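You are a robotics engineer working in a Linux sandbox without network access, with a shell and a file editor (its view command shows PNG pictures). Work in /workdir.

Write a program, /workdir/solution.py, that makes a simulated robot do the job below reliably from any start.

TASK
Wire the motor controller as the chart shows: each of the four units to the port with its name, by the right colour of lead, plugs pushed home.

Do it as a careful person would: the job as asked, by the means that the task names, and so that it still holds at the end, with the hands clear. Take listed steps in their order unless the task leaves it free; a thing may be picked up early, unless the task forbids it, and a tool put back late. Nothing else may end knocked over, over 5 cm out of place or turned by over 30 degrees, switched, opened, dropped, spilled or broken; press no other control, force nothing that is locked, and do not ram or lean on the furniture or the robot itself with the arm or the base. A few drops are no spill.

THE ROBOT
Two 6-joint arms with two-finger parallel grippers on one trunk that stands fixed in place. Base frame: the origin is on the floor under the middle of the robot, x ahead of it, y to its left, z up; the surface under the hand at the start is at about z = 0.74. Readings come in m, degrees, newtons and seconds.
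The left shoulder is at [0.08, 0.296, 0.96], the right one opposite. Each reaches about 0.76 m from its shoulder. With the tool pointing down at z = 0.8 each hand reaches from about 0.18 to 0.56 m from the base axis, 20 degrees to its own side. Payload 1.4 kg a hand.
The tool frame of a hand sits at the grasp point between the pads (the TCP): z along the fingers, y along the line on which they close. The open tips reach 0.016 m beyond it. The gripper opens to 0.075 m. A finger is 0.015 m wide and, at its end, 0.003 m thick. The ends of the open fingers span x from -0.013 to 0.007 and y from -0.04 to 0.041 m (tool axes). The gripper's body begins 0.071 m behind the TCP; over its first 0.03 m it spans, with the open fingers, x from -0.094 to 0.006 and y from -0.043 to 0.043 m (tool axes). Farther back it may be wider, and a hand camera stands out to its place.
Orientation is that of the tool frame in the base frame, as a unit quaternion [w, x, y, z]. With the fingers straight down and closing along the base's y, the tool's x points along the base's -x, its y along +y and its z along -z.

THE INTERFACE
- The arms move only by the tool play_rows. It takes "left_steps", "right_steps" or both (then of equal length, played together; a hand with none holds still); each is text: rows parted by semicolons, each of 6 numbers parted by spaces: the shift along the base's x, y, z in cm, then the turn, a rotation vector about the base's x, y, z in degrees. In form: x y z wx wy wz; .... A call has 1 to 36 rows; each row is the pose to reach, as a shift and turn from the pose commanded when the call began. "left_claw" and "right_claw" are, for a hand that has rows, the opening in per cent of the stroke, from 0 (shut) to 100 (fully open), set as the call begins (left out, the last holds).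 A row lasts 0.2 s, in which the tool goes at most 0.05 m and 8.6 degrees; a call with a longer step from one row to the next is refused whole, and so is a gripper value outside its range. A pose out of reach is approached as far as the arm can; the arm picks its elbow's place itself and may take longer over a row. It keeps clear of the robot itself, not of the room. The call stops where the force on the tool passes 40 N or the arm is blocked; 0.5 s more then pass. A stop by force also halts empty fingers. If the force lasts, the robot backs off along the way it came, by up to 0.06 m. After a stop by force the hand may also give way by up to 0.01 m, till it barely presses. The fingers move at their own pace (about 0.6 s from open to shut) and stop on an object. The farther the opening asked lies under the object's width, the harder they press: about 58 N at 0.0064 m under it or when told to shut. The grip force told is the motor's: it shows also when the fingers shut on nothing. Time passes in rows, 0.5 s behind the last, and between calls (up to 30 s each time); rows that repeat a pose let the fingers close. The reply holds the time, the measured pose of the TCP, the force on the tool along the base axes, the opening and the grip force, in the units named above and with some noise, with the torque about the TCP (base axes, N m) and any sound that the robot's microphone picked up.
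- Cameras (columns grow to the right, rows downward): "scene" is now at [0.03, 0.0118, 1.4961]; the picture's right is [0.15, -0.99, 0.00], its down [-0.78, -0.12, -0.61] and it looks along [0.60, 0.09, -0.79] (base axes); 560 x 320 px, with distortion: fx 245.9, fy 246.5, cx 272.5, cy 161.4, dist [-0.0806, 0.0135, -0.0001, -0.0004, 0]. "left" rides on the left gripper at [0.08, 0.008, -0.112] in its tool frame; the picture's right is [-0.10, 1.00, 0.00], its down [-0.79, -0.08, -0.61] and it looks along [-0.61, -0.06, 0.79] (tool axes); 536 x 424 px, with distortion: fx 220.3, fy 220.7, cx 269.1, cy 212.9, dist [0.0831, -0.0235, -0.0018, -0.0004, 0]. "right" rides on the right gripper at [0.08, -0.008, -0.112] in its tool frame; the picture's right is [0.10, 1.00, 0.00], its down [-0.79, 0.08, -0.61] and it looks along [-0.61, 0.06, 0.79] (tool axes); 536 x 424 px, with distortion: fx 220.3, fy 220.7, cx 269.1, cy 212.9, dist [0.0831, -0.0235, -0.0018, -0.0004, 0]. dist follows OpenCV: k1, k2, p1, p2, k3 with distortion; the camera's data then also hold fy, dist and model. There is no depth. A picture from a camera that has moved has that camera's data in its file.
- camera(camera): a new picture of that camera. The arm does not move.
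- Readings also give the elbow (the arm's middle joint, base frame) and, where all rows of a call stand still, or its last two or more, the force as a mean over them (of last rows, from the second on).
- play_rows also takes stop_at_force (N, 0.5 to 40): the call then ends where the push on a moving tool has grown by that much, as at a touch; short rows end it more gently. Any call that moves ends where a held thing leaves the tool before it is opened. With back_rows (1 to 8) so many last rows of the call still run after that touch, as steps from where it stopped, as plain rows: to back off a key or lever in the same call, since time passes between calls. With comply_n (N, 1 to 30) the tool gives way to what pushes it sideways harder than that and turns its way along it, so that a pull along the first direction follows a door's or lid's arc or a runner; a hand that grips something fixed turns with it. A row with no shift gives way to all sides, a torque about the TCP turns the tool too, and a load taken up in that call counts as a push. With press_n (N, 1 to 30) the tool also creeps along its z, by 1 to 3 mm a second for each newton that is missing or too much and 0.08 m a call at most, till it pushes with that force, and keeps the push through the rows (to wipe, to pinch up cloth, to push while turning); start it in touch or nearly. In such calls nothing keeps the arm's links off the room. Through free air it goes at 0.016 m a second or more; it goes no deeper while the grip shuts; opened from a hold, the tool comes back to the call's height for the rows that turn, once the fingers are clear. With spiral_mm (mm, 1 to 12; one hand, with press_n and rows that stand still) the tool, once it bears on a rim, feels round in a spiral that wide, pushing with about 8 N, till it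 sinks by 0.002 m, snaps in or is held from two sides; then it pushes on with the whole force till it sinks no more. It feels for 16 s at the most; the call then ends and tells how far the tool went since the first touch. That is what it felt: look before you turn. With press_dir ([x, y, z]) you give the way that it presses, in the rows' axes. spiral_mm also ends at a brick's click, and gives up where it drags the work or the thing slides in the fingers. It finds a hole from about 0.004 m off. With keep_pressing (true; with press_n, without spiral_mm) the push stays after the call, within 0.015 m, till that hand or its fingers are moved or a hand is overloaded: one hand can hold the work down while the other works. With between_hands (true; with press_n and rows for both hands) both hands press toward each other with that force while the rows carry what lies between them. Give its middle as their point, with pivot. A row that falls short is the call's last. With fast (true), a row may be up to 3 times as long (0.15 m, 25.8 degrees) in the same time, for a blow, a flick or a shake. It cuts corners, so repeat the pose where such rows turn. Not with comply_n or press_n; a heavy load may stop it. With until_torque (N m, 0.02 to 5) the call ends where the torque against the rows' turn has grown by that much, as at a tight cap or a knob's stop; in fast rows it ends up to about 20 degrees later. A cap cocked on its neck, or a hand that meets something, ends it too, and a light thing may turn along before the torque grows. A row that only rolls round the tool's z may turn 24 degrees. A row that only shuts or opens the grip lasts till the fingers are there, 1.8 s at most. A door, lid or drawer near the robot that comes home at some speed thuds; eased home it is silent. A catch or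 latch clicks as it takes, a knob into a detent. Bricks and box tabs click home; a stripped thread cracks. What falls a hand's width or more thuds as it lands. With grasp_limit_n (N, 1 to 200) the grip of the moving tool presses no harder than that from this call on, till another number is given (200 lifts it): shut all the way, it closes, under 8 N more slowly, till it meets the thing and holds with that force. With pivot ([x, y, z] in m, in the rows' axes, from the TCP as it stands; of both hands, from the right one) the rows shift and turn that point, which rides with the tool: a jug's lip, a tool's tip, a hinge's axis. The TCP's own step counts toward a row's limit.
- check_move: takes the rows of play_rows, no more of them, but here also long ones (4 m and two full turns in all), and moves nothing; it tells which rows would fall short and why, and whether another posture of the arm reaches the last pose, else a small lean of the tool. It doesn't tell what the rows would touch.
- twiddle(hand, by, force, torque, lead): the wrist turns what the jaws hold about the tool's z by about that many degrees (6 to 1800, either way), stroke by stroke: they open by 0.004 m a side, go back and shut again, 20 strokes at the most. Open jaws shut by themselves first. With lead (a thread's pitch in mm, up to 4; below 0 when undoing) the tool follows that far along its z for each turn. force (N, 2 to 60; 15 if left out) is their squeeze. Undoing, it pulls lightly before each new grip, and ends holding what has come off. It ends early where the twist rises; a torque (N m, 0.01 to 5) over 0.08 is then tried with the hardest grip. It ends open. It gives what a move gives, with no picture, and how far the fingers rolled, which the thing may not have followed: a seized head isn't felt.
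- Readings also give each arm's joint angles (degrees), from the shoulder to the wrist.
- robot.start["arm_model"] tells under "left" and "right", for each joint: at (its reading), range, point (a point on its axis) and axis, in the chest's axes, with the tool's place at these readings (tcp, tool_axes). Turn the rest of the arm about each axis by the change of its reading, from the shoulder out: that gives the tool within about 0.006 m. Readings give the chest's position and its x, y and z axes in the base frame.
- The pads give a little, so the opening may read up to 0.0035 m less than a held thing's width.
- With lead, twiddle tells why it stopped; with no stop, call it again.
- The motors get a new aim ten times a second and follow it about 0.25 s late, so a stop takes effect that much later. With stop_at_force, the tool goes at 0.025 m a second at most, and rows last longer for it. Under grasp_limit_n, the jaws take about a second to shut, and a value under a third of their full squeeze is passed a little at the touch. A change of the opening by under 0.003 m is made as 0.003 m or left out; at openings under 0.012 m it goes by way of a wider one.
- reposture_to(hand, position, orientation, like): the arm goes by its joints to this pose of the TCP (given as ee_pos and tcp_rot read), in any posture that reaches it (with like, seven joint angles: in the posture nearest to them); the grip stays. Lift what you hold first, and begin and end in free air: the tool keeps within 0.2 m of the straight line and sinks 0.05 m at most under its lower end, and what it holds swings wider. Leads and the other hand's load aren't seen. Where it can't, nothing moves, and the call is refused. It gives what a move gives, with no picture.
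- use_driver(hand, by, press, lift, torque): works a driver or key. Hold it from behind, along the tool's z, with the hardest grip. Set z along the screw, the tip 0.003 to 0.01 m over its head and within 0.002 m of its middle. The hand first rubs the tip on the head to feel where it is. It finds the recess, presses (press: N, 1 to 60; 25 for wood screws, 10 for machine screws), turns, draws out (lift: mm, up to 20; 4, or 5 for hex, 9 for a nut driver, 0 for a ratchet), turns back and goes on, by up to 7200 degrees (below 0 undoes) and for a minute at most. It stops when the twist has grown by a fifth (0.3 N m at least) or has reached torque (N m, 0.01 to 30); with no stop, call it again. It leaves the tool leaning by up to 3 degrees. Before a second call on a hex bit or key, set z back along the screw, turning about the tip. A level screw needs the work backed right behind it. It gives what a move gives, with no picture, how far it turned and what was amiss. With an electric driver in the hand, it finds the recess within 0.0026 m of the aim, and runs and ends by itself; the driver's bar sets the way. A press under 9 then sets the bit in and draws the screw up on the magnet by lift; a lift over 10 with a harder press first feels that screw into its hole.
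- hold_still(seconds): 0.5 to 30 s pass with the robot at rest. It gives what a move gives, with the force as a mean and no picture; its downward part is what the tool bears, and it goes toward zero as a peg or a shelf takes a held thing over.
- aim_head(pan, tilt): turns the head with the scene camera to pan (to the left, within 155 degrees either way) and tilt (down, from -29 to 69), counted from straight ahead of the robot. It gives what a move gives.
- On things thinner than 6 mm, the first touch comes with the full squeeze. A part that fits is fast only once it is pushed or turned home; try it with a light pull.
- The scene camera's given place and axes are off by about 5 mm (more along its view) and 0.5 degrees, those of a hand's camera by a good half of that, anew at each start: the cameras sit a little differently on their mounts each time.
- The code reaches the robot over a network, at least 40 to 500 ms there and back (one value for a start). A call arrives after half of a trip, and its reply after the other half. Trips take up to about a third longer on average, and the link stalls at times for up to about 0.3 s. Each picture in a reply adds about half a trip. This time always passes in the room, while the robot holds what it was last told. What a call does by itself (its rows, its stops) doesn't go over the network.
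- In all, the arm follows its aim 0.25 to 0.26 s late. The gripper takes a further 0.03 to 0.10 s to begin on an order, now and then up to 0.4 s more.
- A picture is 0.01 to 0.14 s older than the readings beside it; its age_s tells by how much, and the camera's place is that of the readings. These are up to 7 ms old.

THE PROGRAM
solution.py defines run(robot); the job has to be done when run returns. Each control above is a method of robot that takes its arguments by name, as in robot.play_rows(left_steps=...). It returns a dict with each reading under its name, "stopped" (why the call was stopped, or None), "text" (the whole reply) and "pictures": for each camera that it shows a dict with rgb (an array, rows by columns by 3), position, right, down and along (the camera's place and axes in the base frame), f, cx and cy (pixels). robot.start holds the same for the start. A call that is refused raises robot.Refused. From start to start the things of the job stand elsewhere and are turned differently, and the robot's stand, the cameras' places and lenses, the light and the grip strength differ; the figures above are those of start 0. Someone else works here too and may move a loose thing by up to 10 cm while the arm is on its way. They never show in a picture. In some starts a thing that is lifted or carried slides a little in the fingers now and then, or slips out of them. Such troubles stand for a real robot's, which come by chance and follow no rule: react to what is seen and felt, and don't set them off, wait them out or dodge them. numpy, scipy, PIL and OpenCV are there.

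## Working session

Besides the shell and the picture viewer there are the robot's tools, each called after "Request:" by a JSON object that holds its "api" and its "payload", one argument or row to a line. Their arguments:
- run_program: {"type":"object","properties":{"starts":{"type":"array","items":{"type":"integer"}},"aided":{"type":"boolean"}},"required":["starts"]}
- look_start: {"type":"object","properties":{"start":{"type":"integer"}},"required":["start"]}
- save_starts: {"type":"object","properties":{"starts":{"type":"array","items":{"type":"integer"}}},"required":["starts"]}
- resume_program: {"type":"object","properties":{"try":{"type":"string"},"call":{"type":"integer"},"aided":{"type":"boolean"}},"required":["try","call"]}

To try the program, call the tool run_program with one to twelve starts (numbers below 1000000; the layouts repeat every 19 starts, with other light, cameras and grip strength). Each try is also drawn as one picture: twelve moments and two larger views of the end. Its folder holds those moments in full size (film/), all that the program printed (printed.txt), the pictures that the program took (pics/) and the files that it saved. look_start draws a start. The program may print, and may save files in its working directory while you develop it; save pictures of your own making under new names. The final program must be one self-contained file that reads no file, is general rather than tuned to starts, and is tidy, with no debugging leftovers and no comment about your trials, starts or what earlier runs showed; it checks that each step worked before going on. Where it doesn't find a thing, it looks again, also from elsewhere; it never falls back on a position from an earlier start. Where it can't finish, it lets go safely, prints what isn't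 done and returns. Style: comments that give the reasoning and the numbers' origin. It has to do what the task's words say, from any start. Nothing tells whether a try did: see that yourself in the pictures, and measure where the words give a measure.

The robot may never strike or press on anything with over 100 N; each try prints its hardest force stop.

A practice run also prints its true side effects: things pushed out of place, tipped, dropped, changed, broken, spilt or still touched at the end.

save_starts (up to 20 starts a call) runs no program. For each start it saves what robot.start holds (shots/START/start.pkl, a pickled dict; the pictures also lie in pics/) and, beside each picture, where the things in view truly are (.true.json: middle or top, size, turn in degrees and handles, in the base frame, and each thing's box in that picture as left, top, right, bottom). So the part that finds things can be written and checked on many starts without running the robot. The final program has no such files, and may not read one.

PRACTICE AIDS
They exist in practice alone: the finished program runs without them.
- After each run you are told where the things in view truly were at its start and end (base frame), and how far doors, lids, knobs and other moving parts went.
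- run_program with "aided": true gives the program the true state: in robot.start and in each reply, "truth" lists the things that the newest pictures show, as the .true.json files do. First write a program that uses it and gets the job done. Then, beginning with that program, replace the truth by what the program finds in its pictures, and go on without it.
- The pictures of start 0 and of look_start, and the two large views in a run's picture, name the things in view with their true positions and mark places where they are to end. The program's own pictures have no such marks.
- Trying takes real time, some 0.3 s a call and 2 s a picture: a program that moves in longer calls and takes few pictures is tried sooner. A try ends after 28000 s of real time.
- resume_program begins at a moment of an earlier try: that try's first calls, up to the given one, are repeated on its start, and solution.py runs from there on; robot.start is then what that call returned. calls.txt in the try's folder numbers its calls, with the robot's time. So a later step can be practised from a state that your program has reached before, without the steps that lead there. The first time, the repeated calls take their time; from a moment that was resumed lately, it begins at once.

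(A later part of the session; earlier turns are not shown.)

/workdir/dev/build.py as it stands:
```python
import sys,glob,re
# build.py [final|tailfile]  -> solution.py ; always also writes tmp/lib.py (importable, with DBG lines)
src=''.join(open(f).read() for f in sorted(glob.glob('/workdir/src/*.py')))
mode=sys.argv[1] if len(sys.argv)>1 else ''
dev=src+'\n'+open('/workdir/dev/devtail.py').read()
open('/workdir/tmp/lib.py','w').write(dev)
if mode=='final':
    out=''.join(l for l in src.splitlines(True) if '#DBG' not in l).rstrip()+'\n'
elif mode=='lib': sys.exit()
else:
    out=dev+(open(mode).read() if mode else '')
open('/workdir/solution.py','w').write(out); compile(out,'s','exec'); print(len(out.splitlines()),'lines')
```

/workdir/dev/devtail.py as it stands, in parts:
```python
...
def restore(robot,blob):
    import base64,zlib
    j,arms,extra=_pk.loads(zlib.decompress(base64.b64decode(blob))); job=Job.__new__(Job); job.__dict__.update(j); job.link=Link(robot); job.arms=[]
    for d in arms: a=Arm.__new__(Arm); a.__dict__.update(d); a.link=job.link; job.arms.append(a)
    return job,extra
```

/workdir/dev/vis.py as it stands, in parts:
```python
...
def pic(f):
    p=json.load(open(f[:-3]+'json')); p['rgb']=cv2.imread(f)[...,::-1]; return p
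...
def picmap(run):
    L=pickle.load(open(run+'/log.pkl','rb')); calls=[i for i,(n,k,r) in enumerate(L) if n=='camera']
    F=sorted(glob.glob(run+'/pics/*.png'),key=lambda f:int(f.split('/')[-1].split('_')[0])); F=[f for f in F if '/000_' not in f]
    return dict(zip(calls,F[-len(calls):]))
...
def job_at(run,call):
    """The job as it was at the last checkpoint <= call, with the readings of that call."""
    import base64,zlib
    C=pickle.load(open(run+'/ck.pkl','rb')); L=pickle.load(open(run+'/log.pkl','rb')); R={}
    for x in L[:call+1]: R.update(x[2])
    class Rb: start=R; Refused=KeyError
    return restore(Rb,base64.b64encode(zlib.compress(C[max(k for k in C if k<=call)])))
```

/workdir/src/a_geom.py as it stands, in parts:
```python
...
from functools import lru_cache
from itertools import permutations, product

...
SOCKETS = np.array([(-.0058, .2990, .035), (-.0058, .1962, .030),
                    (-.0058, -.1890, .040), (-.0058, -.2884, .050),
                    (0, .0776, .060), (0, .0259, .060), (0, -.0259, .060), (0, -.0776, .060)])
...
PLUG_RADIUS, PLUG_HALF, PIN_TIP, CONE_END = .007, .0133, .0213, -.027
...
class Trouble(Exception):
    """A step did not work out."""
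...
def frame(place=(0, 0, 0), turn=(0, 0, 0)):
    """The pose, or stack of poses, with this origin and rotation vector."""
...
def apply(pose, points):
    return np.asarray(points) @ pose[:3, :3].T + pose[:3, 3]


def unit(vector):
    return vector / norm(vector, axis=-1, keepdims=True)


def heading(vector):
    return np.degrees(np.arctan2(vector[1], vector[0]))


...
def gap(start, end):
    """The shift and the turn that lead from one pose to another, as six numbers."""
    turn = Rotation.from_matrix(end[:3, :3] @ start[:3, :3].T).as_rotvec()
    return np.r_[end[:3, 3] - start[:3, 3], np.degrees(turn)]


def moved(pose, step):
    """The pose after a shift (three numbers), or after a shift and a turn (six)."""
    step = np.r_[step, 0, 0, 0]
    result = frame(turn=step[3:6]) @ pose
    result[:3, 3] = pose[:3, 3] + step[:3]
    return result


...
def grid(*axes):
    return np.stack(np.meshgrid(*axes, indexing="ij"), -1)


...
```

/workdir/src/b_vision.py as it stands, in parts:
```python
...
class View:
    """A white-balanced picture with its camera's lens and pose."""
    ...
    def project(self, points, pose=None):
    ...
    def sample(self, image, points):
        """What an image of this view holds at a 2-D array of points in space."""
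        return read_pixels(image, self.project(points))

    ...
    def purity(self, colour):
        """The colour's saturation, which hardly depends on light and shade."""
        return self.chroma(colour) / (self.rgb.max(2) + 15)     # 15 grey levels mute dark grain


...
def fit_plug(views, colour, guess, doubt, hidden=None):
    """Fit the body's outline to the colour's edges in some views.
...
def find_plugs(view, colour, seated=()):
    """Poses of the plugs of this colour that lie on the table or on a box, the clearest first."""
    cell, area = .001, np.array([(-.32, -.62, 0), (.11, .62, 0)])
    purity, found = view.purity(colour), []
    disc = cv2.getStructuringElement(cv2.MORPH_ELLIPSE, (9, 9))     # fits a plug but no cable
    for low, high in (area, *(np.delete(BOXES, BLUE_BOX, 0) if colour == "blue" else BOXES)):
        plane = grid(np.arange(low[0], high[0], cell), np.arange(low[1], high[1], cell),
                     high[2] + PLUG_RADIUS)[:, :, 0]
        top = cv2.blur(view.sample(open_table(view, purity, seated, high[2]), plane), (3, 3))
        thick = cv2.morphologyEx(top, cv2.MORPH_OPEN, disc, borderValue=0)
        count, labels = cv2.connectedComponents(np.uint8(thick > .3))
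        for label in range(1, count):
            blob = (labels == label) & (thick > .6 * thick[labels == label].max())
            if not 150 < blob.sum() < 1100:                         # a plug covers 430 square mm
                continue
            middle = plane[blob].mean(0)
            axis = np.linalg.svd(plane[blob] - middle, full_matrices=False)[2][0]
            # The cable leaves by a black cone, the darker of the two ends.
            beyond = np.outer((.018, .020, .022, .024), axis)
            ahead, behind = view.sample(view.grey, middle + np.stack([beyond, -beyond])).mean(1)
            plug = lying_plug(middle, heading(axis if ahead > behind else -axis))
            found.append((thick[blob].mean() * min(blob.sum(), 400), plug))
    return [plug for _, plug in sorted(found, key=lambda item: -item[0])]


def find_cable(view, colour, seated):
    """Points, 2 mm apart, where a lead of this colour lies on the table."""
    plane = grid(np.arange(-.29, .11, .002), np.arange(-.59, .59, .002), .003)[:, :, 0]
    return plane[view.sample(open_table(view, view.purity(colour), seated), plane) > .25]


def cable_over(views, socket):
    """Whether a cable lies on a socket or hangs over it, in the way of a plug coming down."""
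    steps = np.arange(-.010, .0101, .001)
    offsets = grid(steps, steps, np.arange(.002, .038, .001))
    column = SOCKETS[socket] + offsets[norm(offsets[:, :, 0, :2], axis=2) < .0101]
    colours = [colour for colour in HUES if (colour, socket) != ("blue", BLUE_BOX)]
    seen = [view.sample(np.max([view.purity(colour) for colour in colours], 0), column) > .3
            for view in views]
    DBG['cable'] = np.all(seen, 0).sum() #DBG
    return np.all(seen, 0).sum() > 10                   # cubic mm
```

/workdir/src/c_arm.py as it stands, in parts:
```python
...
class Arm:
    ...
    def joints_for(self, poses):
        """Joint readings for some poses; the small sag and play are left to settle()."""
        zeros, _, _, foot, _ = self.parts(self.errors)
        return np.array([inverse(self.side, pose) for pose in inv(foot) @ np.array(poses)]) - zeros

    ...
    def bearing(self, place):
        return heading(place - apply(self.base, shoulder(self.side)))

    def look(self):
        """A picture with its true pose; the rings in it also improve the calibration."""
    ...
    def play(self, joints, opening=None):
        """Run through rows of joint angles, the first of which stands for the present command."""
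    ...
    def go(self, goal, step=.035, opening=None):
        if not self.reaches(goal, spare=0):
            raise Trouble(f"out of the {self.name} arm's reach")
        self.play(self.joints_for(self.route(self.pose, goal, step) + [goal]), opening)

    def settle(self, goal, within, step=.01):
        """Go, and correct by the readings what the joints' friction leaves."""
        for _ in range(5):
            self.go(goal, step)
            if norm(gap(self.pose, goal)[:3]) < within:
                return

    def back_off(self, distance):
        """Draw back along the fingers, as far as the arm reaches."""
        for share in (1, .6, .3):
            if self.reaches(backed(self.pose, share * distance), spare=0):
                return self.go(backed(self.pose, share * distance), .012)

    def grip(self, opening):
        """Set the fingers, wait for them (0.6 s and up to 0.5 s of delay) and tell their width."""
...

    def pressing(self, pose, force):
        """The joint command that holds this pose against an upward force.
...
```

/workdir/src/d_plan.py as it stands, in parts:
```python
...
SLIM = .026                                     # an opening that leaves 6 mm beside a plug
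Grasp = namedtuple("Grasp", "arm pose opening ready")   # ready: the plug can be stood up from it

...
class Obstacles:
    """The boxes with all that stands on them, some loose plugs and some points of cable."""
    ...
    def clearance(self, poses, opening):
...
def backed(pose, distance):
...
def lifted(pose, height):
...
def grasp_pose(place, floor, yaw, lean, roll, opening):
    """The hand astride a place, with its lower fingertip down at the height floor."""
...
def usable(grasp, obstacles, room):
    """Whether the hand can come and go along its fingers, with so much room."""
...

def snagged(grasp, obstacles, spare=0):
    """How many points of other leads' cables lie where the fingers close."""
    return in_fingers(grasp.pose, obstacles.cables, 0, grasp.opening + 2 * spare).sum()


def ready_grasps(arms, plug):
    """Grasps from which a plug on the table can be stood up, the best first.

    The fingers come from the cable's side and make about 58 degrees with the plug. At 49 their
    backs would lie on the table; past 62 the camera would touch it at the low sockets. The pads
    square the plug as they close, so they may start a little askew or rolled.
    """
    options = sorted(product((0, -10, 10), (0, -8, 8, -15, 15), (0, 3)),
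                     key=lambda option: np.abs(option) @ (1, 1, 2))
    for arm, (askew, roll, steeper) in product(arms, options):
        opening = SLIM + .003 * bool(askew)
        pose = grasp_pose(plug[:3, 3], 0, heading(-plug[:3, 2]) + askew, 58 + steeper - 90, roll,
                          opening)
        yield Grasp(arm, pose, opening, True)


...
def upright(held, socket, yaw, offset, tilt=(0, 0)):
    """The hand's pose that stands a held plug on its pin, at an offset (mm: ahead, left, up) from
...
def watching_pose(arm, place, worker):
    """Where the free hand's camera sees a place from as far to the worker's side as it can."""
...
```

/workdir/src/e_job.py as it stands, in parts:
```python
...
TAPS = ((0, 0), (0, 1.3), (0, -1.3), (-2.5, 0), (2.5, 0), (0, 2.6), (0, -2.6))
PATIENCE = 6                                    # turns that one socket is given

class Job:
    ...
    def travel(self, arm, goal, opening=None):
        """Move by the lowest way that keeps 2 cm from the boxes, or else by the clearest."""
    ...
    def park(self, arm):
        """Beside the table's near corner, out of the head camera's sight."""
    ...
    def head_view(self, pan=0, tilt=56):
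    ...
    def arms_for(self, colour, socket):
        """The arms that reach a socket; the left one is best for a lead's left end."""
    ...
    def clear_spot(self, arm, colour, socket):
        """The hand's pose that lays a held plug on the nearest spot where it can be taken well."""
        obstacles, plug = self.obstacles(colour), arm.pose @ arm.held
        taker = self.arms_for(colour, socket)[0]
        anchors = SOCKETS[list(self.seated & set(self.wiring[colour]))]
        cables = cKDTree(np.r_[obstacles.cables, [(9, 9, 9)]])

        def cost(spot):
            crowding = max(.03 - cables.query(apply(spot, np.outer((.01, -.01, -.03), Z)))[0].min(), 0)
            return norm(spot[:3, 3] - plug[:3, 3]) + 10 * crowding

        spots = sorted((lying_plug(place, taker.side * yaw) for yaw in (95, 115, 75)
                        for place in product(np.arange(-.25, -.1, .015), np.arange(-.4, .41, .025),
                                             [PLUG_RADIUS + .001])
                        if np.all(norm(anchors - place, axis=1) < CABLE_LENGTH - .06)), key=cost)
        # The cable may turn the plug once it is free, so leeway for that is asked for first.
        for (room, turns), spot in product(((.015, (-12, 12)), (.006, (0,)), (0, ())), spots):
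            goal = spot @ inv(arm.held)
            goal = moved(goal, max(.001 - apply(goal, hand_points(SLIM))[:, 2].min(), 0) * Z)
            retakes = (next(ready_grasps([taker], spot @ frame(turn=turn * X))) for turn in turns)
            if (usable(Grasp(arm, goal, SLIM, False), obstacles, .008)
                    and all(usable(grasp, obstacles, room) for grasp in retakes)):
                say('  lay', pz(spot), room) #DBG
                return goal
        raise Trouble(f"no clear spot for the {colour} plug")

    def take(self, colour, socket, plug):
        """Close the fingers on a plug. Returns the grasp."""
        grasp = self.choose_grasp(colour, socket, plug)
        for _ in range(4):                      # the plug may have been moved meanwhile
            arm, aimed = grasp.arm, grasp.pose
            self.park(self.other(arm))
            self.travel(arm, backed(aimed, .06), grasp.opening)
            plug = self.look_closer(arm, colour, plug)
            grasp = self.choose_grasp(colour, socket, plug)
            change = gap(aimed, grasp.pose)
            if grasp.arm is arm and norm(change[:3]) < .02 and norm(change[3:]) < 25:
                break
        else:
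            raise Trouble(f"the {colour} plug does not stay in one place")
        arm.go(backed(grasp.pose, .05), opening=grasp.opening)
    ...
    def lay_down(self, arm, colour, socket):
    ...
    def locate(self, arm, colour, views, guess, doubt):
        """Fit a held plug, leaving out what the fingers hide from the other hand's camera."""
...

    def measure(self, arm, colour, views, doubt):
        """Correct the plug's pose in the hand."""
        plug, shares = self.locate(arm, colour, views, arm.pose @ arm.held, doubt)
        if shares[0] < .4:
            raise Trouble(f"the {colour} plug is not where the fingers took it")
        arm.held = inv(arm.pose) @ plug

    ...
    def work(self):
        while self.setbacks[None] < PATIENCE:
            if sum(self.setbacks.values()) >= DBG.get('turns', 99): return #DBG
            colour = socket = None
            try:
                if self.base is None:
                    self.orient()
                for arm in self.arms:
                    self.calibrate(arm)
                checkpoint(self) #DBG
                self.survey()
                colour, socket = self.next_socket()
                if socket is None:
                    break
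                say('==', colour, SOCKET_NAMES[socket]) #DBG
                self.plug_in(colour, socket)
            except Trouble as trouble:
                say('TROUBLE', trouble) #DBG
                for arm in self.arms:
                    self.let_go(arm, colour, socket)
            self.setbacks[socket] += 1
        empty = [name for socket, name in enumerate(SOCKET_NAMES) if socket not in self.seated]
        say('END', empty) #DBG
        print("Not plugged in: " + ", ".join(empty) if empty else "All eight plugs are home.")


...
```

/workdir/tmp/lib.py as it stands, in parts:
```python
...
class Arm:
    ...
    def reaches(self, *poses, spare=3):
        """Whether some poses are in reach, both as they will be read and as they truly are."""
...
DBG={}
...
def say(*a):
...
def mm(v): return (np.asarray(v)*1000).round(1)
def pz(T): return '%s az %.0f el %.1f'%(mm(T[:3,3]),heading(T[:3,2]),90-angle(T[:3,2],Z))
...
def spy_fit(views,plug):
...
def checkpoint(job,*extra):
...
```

View /workdir/tmp/a.png

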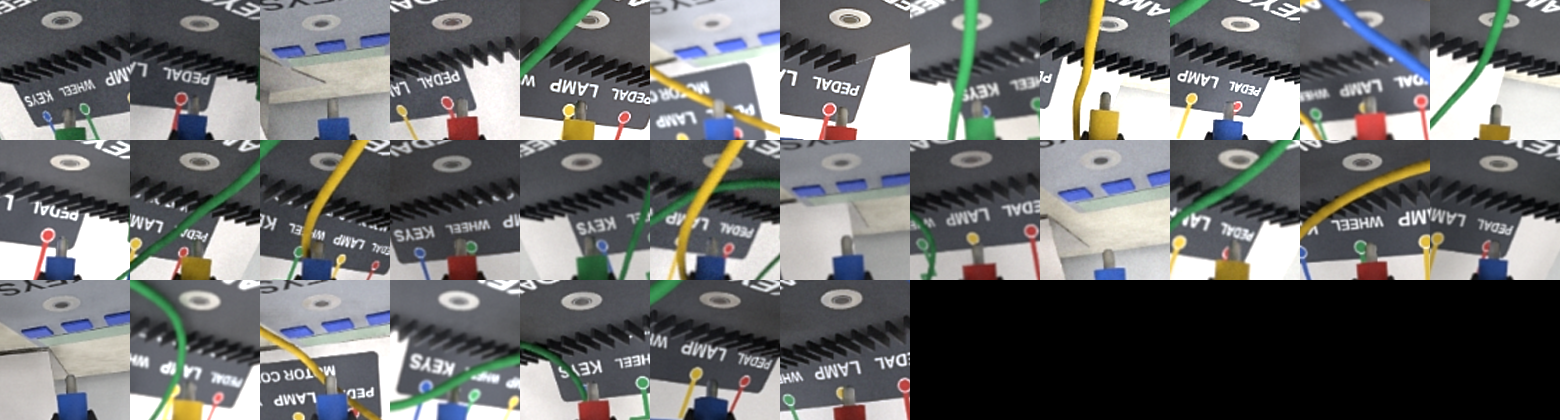

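```bash
cd /workdir; python - <<'E'
p='/workdir/src/b_vision.py'; s=open(p).read()
s=s[:s.index("def cable_over")]+'''def plug_evidence(view, colour, socket):
    """How much of a plug of this colour shows on a socket, from 0 to about 0.8."""
    across = unit(np.cross(SOCKETS[socket] - view.pose[:3, 3], Z))
    steps = grid(np.arange(-.014, .0141, .002), np.arange(-.004, .032, .002))
    patch = view.sample(view.purity(colour), SOCKETS[socket] + steps @ [across, Z])
    return cv2.erode(patch, np.ones((5, 8)), borderValue=0).max()       # too wide for a cable


'''
open(p,'w').write(s)
p='/workdir/src/d_plan.py'; s=open(p).read()
s=s.replace('''Grasp = namedtuple("Grasp", "arm pose opening ready")   # ready: the plug can be stood up from it''','''Grasp = namedtuple("Grasp", "arm pose opening purpose")     # to "plug" in, "move" or "pull" out''')
s=s.replace("yield Grasp(arm, pose, opening, True)",'yield Grasp(arm, pose, opening, "plug")')
s=s.replace("def snagged(grasp, obstacles, spare=0):","def snagged(grasp, obstacles):").replace("grasp.opening + 2 * spare","grasp.opening")
open(p,'w').write(s)
p='/workdir/src/e_job.py'; s=open(p).read()
s=s.replace("Grasp(arm, goal, SLIM, False)",'Grasp(arm, goal, SLIM, "move")')
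open(p,'w').write(s)
E
python dev/sub.py src/d_plan.py moving_grasps <<'E'
def moving_grasps(arms, plug):
    """Grasps from above, only to lay a plug down elsewhere, the best first."""
    floor = plug[2, 3] - PLUG_RADIUS + .002             # higher up the pads ride off the round edges
    options = sorted(product((0, -12, 12), (0, -15, 15, -30, 30), (0, -.007, .007)),
                     key=lambda option: np.abs(option) @ (2, 1, 3000))
    for (roll, lean, along), arm, flip in product(options, arms, (180, 0)):
        pose = grasp_pose(apply(plug, along * Z), floor - .0015 * bool(roll),
                          heading(plug[:3, 2]) + flip, lean, roll, .022)
        yield Grasp(arm, pose, .022, "move")


def cable_grasps(arms, plug, cable):
    """Pinches on the cable, from next to its plug outward."""
    distances = norm(cable - plug[:3, 3], axis=1)
    pieces = {}
    for distance in np.arange(.04, .2, .012):
        band = cable[np.abs(distances - distance) < .002]
        if len(band):
            piece = cable[norm(cable - band[band[:, 0].argmin()], axis=1) < .014]
            _, spread, axes = np.linalg.svd(piece - piece.mean(0), full_matrices=False)
            if len(piece) > 15 and spread[0] > 2 * spread[1]:           # one plain strand
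                pieces[distance] = piece.mean(0), heading(axes[0])
    options = sorted(product(pieces, (0, -12, 12, -20, 20), (0, -15, 15, -30, 30)),
                     key=lambda option: np.abs(option) @ (1000, 3, 1))
    for (distance, roll, lean), arm, flip in product(options, arms, (0, 180)):
        place, yaw = pieces[distance]
        yield Grasp(arm, grasp_pose(place, -.001, yaw + flip, lean, roll, .015), .015, "pull")
E
python dev/sub.py src/e_job.py choose_grasp <<'E'
    def survey(self, pan=0):
        """See from above where the loose plugs and the cables lie now."""
        for arm in self.arms:
            self.park(arm)
        view = self.head_view(pan)
        view.pose = self.base @ view.pose
        # A plug that is pulled out pops; it is then the one that shows least on its socket.
        shown = sorted((plug_evidence(view, colour, socket), socket)
                       for colour in HUES for socket in self.seated & set(self.wiring[colour]))
        lost = len(self.seated) - (self.link.heard("snap") - self.link.heard("pop"))
        self.seated = {socket for _, socket in shown[max(lost, 0):]}
        for colour in HUES:
            loose = len(set(self.wiring[colour]) - self.seated)
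            self.plugs[colour] = find_plugs(view, colour, self.seated)[:loose]
            self.cables[colour] = find_cable(view, colour, self.seated)
        say('survey', *['%s(%.0f,%.0f,%.0f)' % (c[0], *mm(p[:2, 3]), heading(p[:, 2])) for c in HUES for p in self.plugs[c]], 'ev', *['%d:%.2f' % (k, e) for e, k in shown[:2]]) #DBG

    def look_closer(self, grasp, colour, plug):
        """The plug as the hand camera sees it; its surroundings are brought up to date too."""
        view, place = grasp.arm.look(), grasp.pose[:3, 3]
        for other in HUES:
            seen = [p for p in find_plugs(view, other, self.seated) if norm(p[:3, 3] - place) < .14]
            old, new = self.cables[other], find_cable(view, other, self.seated)
            if other == colour:
                self.plugs[other], self.cables[other] = seen, new
            else:
                self.plugs[other] = seen + [before for before in self.plugs[other] if
                                            all(norm(gap(before, now)[:3]) > .02 for now in seen)]
                self.cables[other] = np.r_[old[norm(old - place, axis=1) > .05],
                                           new[norm(new - place, axis=1) <= .05]]
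        if grasp.purpose == "pull":
            return plug
        if not self.plugs[colour]:
            raise Trouble(f"the {colour} plug is no longer there")
        nearest = min(self.plugs[colour], key=lambda seen: norm(gap(seen, plug)[:3]))
        plug, share = fit_plug([view], colour, nearest, (.3, 4, 4, 15, .3))
        say('  see', pz(plug), np.round(share, 2)); spy_fit([view], plug) #DBG
        return plug

    def choose_grasp(self, colour, socket, plug):
        """The first grasp with room enough. After two failed turns the plug is moved before it is
        tried again, and after three it is pulled elsewhere by its cable."""
        obstacles, failures = self.obstacles(colour), self.setbacks[socket] % 4
        arms = sorted(self.arms, key=lambda arm: -arm.side * plug[1, 3])
        kinds = [cable_grasps(arms, plug, self.cables[colour])]
        if failures < 3:
            kinds.insert(0, moving_grasps(arms, plug))
        if failures < 2 and plug[2, 3] < 2 * PLUG_RADIUS:
            kinds.insert(0, ready_grasps(self.arms_for(colour, socket), plug))
        fallback = None
        for grasp in chain(*kinds):
            clear = snagged(grasp, obstacles) < 3
            if (clear or not fallback and grasp.purpose != "plug") and usable(grasp, obstacles, .003):
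                if clear:
                    return grasp
                fallback = grasp                # another cable may come along if it must
        if not fallback:
            raise Trouble(f"no room to take the {colour} plug")
        return fallback

    def reach_for(self, colour, socket, plug):
        """Bring a hand near a plug, which may be moved meanwhile. Returns the grasp and the plug."""
        grasp = self.choose_grasp(colour, socket, plug)
        for _ in range(4):
            aimed = grasp
            self.park(self.other(aimed.arm))
            self.travel(aimed.arm, backed(aimed.pose, .06), aimed.opening)
            plug = self.look_closer(aimed, colour, plug)
            grasp = self.choose_grasp(colour, socket, plug)
            change = gap(aimed.pose, grasp.pose)
            if grasp.arm is aimed.arm and norm(change[:3]) < .02 and norm(change[3:]) < 25:
                grasp.arm.go(backed(grasp.pose, .05), opening=grasp.opening)
                say('  grasp', grasp.arm.name, grasp.purpose, pz(grasp.pose)) #DBG
                return grasp, plug
        raise Trouble(f"the {colour} plug does not stay in one place")

    def pull_out(self, grasp, colour):
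        """Draw a lead 7 cm into the open, or along the row if it is in the open already."""
        arm, (x, y, _) = grasp.arm, grasp.pose[:3, 3]
        arm.settle(backed(grasp.pose, .02), .0015)
        arm.go(grasp.pose, .006)
        width = arm.grip(0)
        say('  drag', width) #DBG
        if not .001 < width < .008:
            raise Trouble(f"the fingers closed to {width * 1000:.0f} mm, not on the {colour} cable")
        arm.back_off(.018)                      # over other plugs
        arm.go(moved(arm.pose, -.07 * X if x > -.17 else -.07 * np.sign(y) * Y), .012)
        arm.grip(grasp.opening)
        arm.back_off(.05)

    def take(self, grasp, colour, plug):
        """Close the fingers on a plug, after a last look from 2 cm."""
        arm, relative = grasp.arm, inv(plug) @ grasp.pose
        for _ in range(3):                      # its stiff cable may still push it along
            arm.settle(backed(plug @ relative, .02), .0015)
            view = arm.look()
            before, (plug, (share,)) = plug, fit_plug([view], colour, plug, (.1, 4, 4, 10, .1))
            say('  near', mm(gap(before, plug)[:3]), gap(before, plug)[5].round(1), round(share, 2)); spy_fit([view], plug) #DBG
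            if share > .4 and norm(gap(before, plug)[:3]) < .004:
                break
        else:
            raise Trouble(f"the {colour} plug has moved")
        arm.go(plug @ relative, .006)
        say('  down', mm(gap(plug @ relative, arm.pose)[:3])) #DBG
        width = arm.grip(0)
        if not .0095 < width < (.0155 if grasp.purpose == "plug" else .021):    # reads 0 to 3.5 mm short
            raise Trouble(f"the fingers closed to {width * 1000:.0f} mm, not on the {colour} plug")
        # The pads have centred the plug between them and squared it.
        held = inv(arm.pose) @ plug
        arm.held = frame(held[:3, 3] * (1, 0, 1), heading(held[[2, 0], 2]) * Y)
        if held[1, 1] < 0:
            arm.held = arm.held @ frame(turn=180 * Z)
        say('  held', width, pz(arm.held)) #DBG

    def aim(self, arm, colour, socket):
        """Bring the plug upright over its socket and measure it there with both cameras.
        Returns the hand's yaw."""
        helper, obstacles = self.other(arm), Obstacles(self.seated)
        yaw = max(arm.bearing(SOCKETS[socket]) + np.array([0, -8, 8, -16, 16]), key=lambda yaw: min(
            .006, obstacles.clearance([upright(arm.held, socket, yaw, (0, 0, 0))], .022)))
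        arm.back_off(.05)
        self.travel(arm, lifted(upright(arm.held, socket, yaw, (-100, 0, 0)), .125))
        over = upright(arm.held, socket, yaw, (0, 0, 35))       # any lower, the ring is seen too flat
        arm.go(over, .02)
        self.travel(helper, watching_pose(helper, SOCKETS[socket] + .03 * Z, over), 0)
        say('  yaw', round(yaw), round(arm.bearing(SOCKETS[socket])), 'post', pz(helper.pose)); checkpoint(self, colour, socket, arm.name, yaw) #DBG
        views = [arm.look(), helper.look()]
        say('  ring', [(v.rings[socket] - v.project(SOCKETS[socket])[0]).round(1).tolist() if socket in v.rings else None for v in views]) #DBG
        # The hand's own camera tells all but the distance; the other adds that if it sees well.
        plug, (share,) = self.locate(arm, colour, views[:1], arm.pose @ arm.held, (.1, 2, 3, 1, .1))
        if share < .3:
            raise Trouble(f"the {colour} plug is not where the fingers took it")
        better, shares = self.locate(arm, colour, views, plug, (2, 1, 1, .5, .1))
        if min(shares) > .6 and views[1].rings and norm(gap(plug, better)[:3]) < .005:
            plug = better
        arm.held = inv(arm.pose) @ plug
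        return yaw

    def shed_cables(self, arm, socket, yaw):
        """Circle just over the ring. A cable that lies there, or that the plug has carried down
        under its shoulder, is left outside and will not be pinched."""
        obstacles, poses = Obstacles(self.seated), []
        for turn in np.radians(np.arange(0, 391, 30)):
            options = [upright(arm.held, socket, yaw, (r * np.cos(turn), r * np.sin(turn), 1.7))
                       for r in (11, 9, 7, 5, 0)]
            poses.append(max(options, key=lambda pose: min(obstacles.clearance([pose], .014), .002)))
        arm.settle(upright(arm.held, socket, yaw, (0, 0, 3)), .0015)
        arm.play(arm.joints_for([arm.pose] + poses))

    def push_home(self, arm, colour, socket, yaw):
        """Tap lightly till the pin is seen to sink, then push till it snaps."""
        def press(*rows):
            """Rows of (mm ahead, mm deep, newtons, two tilts)."""
            first = len(commands) - 1
            commands.extend(arm.pressing(upright(arm.held, socket, yaw, (x + ahead, y, -depth),
                                                 tilt or (0, 0)), force)
                            for ahead, depth, force, *tilt in rows)
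            arm.play(commands[first:])

        off = lambda: mm(apply(frame(turn=-yaw * Z), apply(arm.pose @ arm.held, PIN_TIP * Z) - SOCKETS[socket])) #DBG
        snaps = self.link.heard("snap")
        for x, y in TAPS:
            above = upright(arm.held, socket, yaw, (x, y, 2.5))
            arm.settle(above, .0008)
            o = off(); checkpoint(self, colour, socket, arm.name, yaw, x, y) #DBG
            commands = [arm.pressing(above, 0)]
            press((0, -1, 0), (0, .5, 1), (0, 2, 3), (-2, 3, 4), (1.5, 3, 4), (-1, 4, 6), (0, 5.5, 8),
                  (0, 5.5, 8))
            expected = upright(arm.held, socket, yaw, (x / 2, y / 2, -1.5)) @ arm.held
            plug, (share,) = self.locate(arm, colour, [self.other(arm).look()], expected,
                                         (2, .1, 4, .1, .1))
            sunk, read = (SOCKETS[socket, 2] - apply(pose, PIN_TIP * Z)[2]
                          for pose in (plug, arm.pose @ arm.held))
            say('  tap', x, y, o, off(), 'sunk', mm(sunk)) #DBG
            if share < .4 or abs(sunk - .001) > .005:
                sunk = .001
            if sunk + read > .0057 or self.link.heard("snap") > snaps:
                break
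            press((0, 4, 5), (0, 2, 2), (0, 0, 0), (0, -3, 0))
        else:
            raise Trouble(f"the {colour} plug does not find its socket")
        pushes = [[(0, 5 + .3 * f, f) for f in (force - 2, force, force)] for force in (13, 17, 20, 23)]
        pushes += [[(0, 14, 23)] * 2, [(0, 16, 23)] * 2]
        pushes += [[(0, 14, 23, size * np.sin(t), size * np.cos(t)) for t in np.arange(9) * np.pi / 4]
                   + [(0, 14, 23)] for size in (3, 5)]
        for k, rows in enumerate(pushes):
            press(*rows)
            if self.link.heard("snap") > snaps:
                break
        o = off() #DBG
        press(*np.linspace(rows[-1], (0, 8, 0), 7)[1:])
        say('  PUSH', k, o, off()) #DBG
        if self.link.heard("snap") == snaps:
            raise Trouble(f"the {colour} plug does not snap in")

    def plug_in(self, arm, colour, socket):
        yaw = self.aim(arm, colour, socket)
        snaps = self.link.heard("snap")
        try:
            self.shed_cables(arm, socket, yaw)
            self.push_home(arm, colour, socket, yaw)
        except Trouble:
            if self.link.heard("snap") == snaps:
                arm.go(upright(arm.held, socket, yaw, (0, 0, 20)), .005)
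                raise
        self.seated.add(socket)
        held, arm.held = arm.held, None
        arm.grip(.022)
        arm.go(upright(held, socket, yaw, (-30, 0, 0)), .01)
        arm.go(lifted(upright(held, socket, yaw, (-90, 0, 0)), .11), .02)
        self.park(self.other(arm))

    def take_turn(self, colour, socket):
        """Plug one socket, or at least get its plug to a better place."""
        for pan in (25, -25):
            if not self.plugs[colour]:
                self.survey(pan)
        if not self.plugs[colour]:
            raise Trouble(f"no loose {colour} plug in sight")
        side = self.arms_for(colour, socket)[0].side
        plug = max(self.plugs[colour], key=lambda plug: side * plug[1, 3])
        grasp, plug = self.reach_for(colour, socket, plug)
        if grasp.purpose == "pull":
            return self.pull_out(grasp, colour)
        self.take(grasp, colour, plug)
        if grasp.purpose == "move":
            return self.lay_down(grasp.arm, colour, socket)
        self.plug_in(grasp.arm, colour, socket)
E
python - <<'E'
import re
p='/workdir/src/e_job.py'; s=open(p).read()
a=s.index("    def measure("); b=s.index("    def ",a+10); s=s[:a]+s[b:]
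s=s.replace("                self.plug_in(colour, socket)\n","                self.take_turn(colour, socket)\n").replace("PATIENCE = 6 ","PATIENCE = 10")
open(p,'w').write(s)
p='/workdir/src/a_geom.py'; s=open(p).read(); s=s.replace("import permutations","import chain, permutations"); open(p,'w').write(s)
E
python dev/sub.py src/c_arm.py view <<'E'
    def heard(self, sound):
        """How often the sound has been heard so far."""
        return self.sounds.count(sound)
E
python dev/build.py; cd dev; cat > t_pull.py <<'E'
from vis import *
import time
for r,c,col,k in (('5',144,'green',2),('7',189,'yellow',0),('9',100,'green',2),('13',101,'green',2),('16',169,'yellow',0),('16',224,'blue',1),('18',201,'yellow',0)):
    run='/workdir/runs/017_start'+r; pm=picmap(run); c=max(x for x in pm if x<=c and 'scene' in pm[x]); job,_=job_at(run,c)
    job.head_view=lambda pan:View(pic(pm[c])); job.park=lambda a:None; job.survey(); t=time.time()
    p=job.plugs[col][0]
    try: g=job.choose_grasp(col,k,p); print(r,pz(p),'|',g.arm.name,g.purpose,pz(g.pose),'%.1fs'%(time.time()-t))
    except Trouble as e: print(r,e)
for run in sorted(glob.glob('/workdir/runs/017*')):
    pm=picmap(run); c=max(x for x in pm if 'scene' in pm[x]); job,_=job_at(run,c); v=View(pic(pm[c])); v.pose=job.base@v.pose
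    print(run[-2:],[round(float(plug_evidence(v,col,k)),2) for col in HUES for k in job.wiring[col] if k in job.seated],[round(float(plug_evidence(v,col,k)),2) for col in HUES for k in job.wiring[col] if k not in job.seated])
E
python t_pull.py
```

```text
added cable_grasps
added reach_for
added pull_out
added shed_cables
added take_turn
added heard
1273 lines
5 no room to take the green plug
7 [ 5.4 31.  67. ] az -166 el 0.0 | left pull [-87.6  21.6  15. ] az -119 el -90.0 0.1s
9 no room to take the green plug
13 no room to take the green plug
16 [-37.7 138.8   7. ] az -149 el 0.0 | left pull [-69.   84.1  16.8] az -17 el -78.0 0.4s
16 no room to take the blue plug
18 [-38.4 139.4   7. ] az -145 el 0.0 | left pull [-63.5  82.9  16.2] az 53 el -57.9 0.3s
t0 [0.51, 0.54, 0.57, 0.58, 0.43, 0.24, 0.56, 0.62] []
10 [0.55, 0.59, 0.49, 0.5, 0.35, 0.41, 0.5, 0.47] []
11 [0.52, 0.57, 0.53, 0.63, 0.45, 0.5, 0.6, 0.61] []
13 [0.47, 0.48, 0.52, 0.53, 0.25, 0.57, 0.6] [0.0]
16 [0.5, 0.48, 0.55, 0.02, 0.4, 0.51, 0.54] [0.0]
18 [0.52, 0.52, 0.55, 0.28, 0.03, 0.52, 0.56] [0.0]
t3 [0.51, 0.59, 0.59, 0.6, 0.46, 0.42, 0.18, 0.59] []
t4 [0.53, 0.53, 0.51, 0.5, 0.26, 0.33, 0.58, 0.6] []
t5 [0.53, 0.52, 0.53, 0.53, 0.0, 0.54, 0.55] [0.0]
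t6 [0.52, 0.54, 0.48, 0.62, 0.27, 0.47, 0.52, 0.5] []
t7 [0.51, 0.54, 0.59, 0.4, 0.43, 0.57] [0.0, 0.1]
t9 [0.51, 0.56, 0.55, 0.6, 0.44, 0.55, 0.58] [0.0]
```

```bash
cd /workdir/dev; cat > t_pull2.py <<'E'
from vis import *
for r,c,col,k in (('5',144,'green',2),('9',100,'green',2),('13',101,'green',2),('16',224,'blue',1),('7',189,'yellow',0)):
    run='/workdir/runs/017_start'+r; pm=picmap(run); c=max(x for x in pm if x<=c and 'scene' in pm[x]); job,_=job_at(run,c)
    v=View(pic(pm[c])); job.head_view=lambda pan:v; job.park=lambda a:None; job.survey()
    print(r,[pz(p) for p in find_plugs(v,col,job.seated)]); p=job.plugs[col][0]; ob=job.obstacles(col)
    if col!='green': continue
    G=list(cable_grasps(job.arms[1:],p,job.cables[col])); R=[g for g in G if g.arm.reaches(g.pose,backed(g.pose,.06))]
    C=sorted([(round(float(mm(ob.clearance([g.pose],g.opening))),1),pz(g.pose)) for g in R])
    print('  ',len(job.cables[col]),len(G),len(R),C[-2:])
    cab=job.cables[col]; d=norm(cab-p[:3,3],axis=1)
    for dist in np.arange(.04,.2,.036):
        band=cab[abs(d-dist)<.002]
        if len(band): pc=cab[norm(cab-band[band[:,0].argmin()],axis=1)<.014]; print('     ',round(dist,3),len(pc),mm(pc.mean(0)),np.linalg.svd(pc-pc.mean(0))[1].round(3))
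E
python t_pull2.py
```

```text
5 ['[  1.6 -24.2  67. ] az 176 el 0.0', '[ -63.6 -217.     7. ] az -79 el 0.0']
   133 0 0 []
9 ['[  8.  -28.4  67. ] az -179 el 0.0', '[ -43.9 -132.7    7. ] az 178 el 0.0']
   75 0 0 []
13 ['[  3.5 -23.9  67. ] az 180 el 0.0', '[ -50.7 -227.8    7. ] az 149 el 0.0']
   95 0 0 []
16 ['[  5.4 -80.2  67. ] az -177 el 0.0', '[ 18.6 -42.9  67. ] az -20 el 0.0', '[-171.8  235.7    7. ] az 78 el 0.0']
7 ['[ 5.4 31.  67. ] az -166 el 0.0', '[-59.3 166.7   7. ] az -91 el 0.0']
```

```bash
cd /workdir; sed -i 's/job.link=Link(robot); job.arms=\[\]/job.link=Link(robot); job.link.sounds="snap"*len(job.seated); job.arms=[]/' dev/devtail.py
python - <<'E'
p='/workdir/src/b_vision.py'; s=open(p).read()
s=s.replace('''            found.append((thick[blob].mean() * min(blob.sum(), 400), plug))
''','''            # Against a dark box a loop of cable can look as thick as a plug, so those come last.
            found.append((thick[blob].mean() * min(blob.sum(), 100 if high[2] else 400), plug))
''')
open(p,'w').write(s)
E
python dev/build.py; cd dev; python t_pull.py | head -7
```

```text
1274 lines
5 [ -63.6 -217.     7. ] az -79 el 0.0 | right move [ -67.8 -209.5   19.3] az -41 el -70.9 0.3s
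7 [-59.3 166.7   7. ] az -91 el 0.0 | left pull [-64.9 104.5  17.6] az -5 el -70.0 0.7s
9 no room to take the green plug
13 no room to take the green plug
16 [-37.7 138.8   7. ] az -149 el 0.0 | left pull [-69.   84.1  16.8] az -17 el -78.0 0.3s
16 [-171.8  235.7    7. ] az 78 el 0.0 | left plug [-173.   229.9   15.2] az 78 el -58.0 0.0s
18 [-38.4 139.4   7. ] az -145 el 0.0 | left pull [-63.5  82.9  16.2] az 53 el -57.9 0.3s
```

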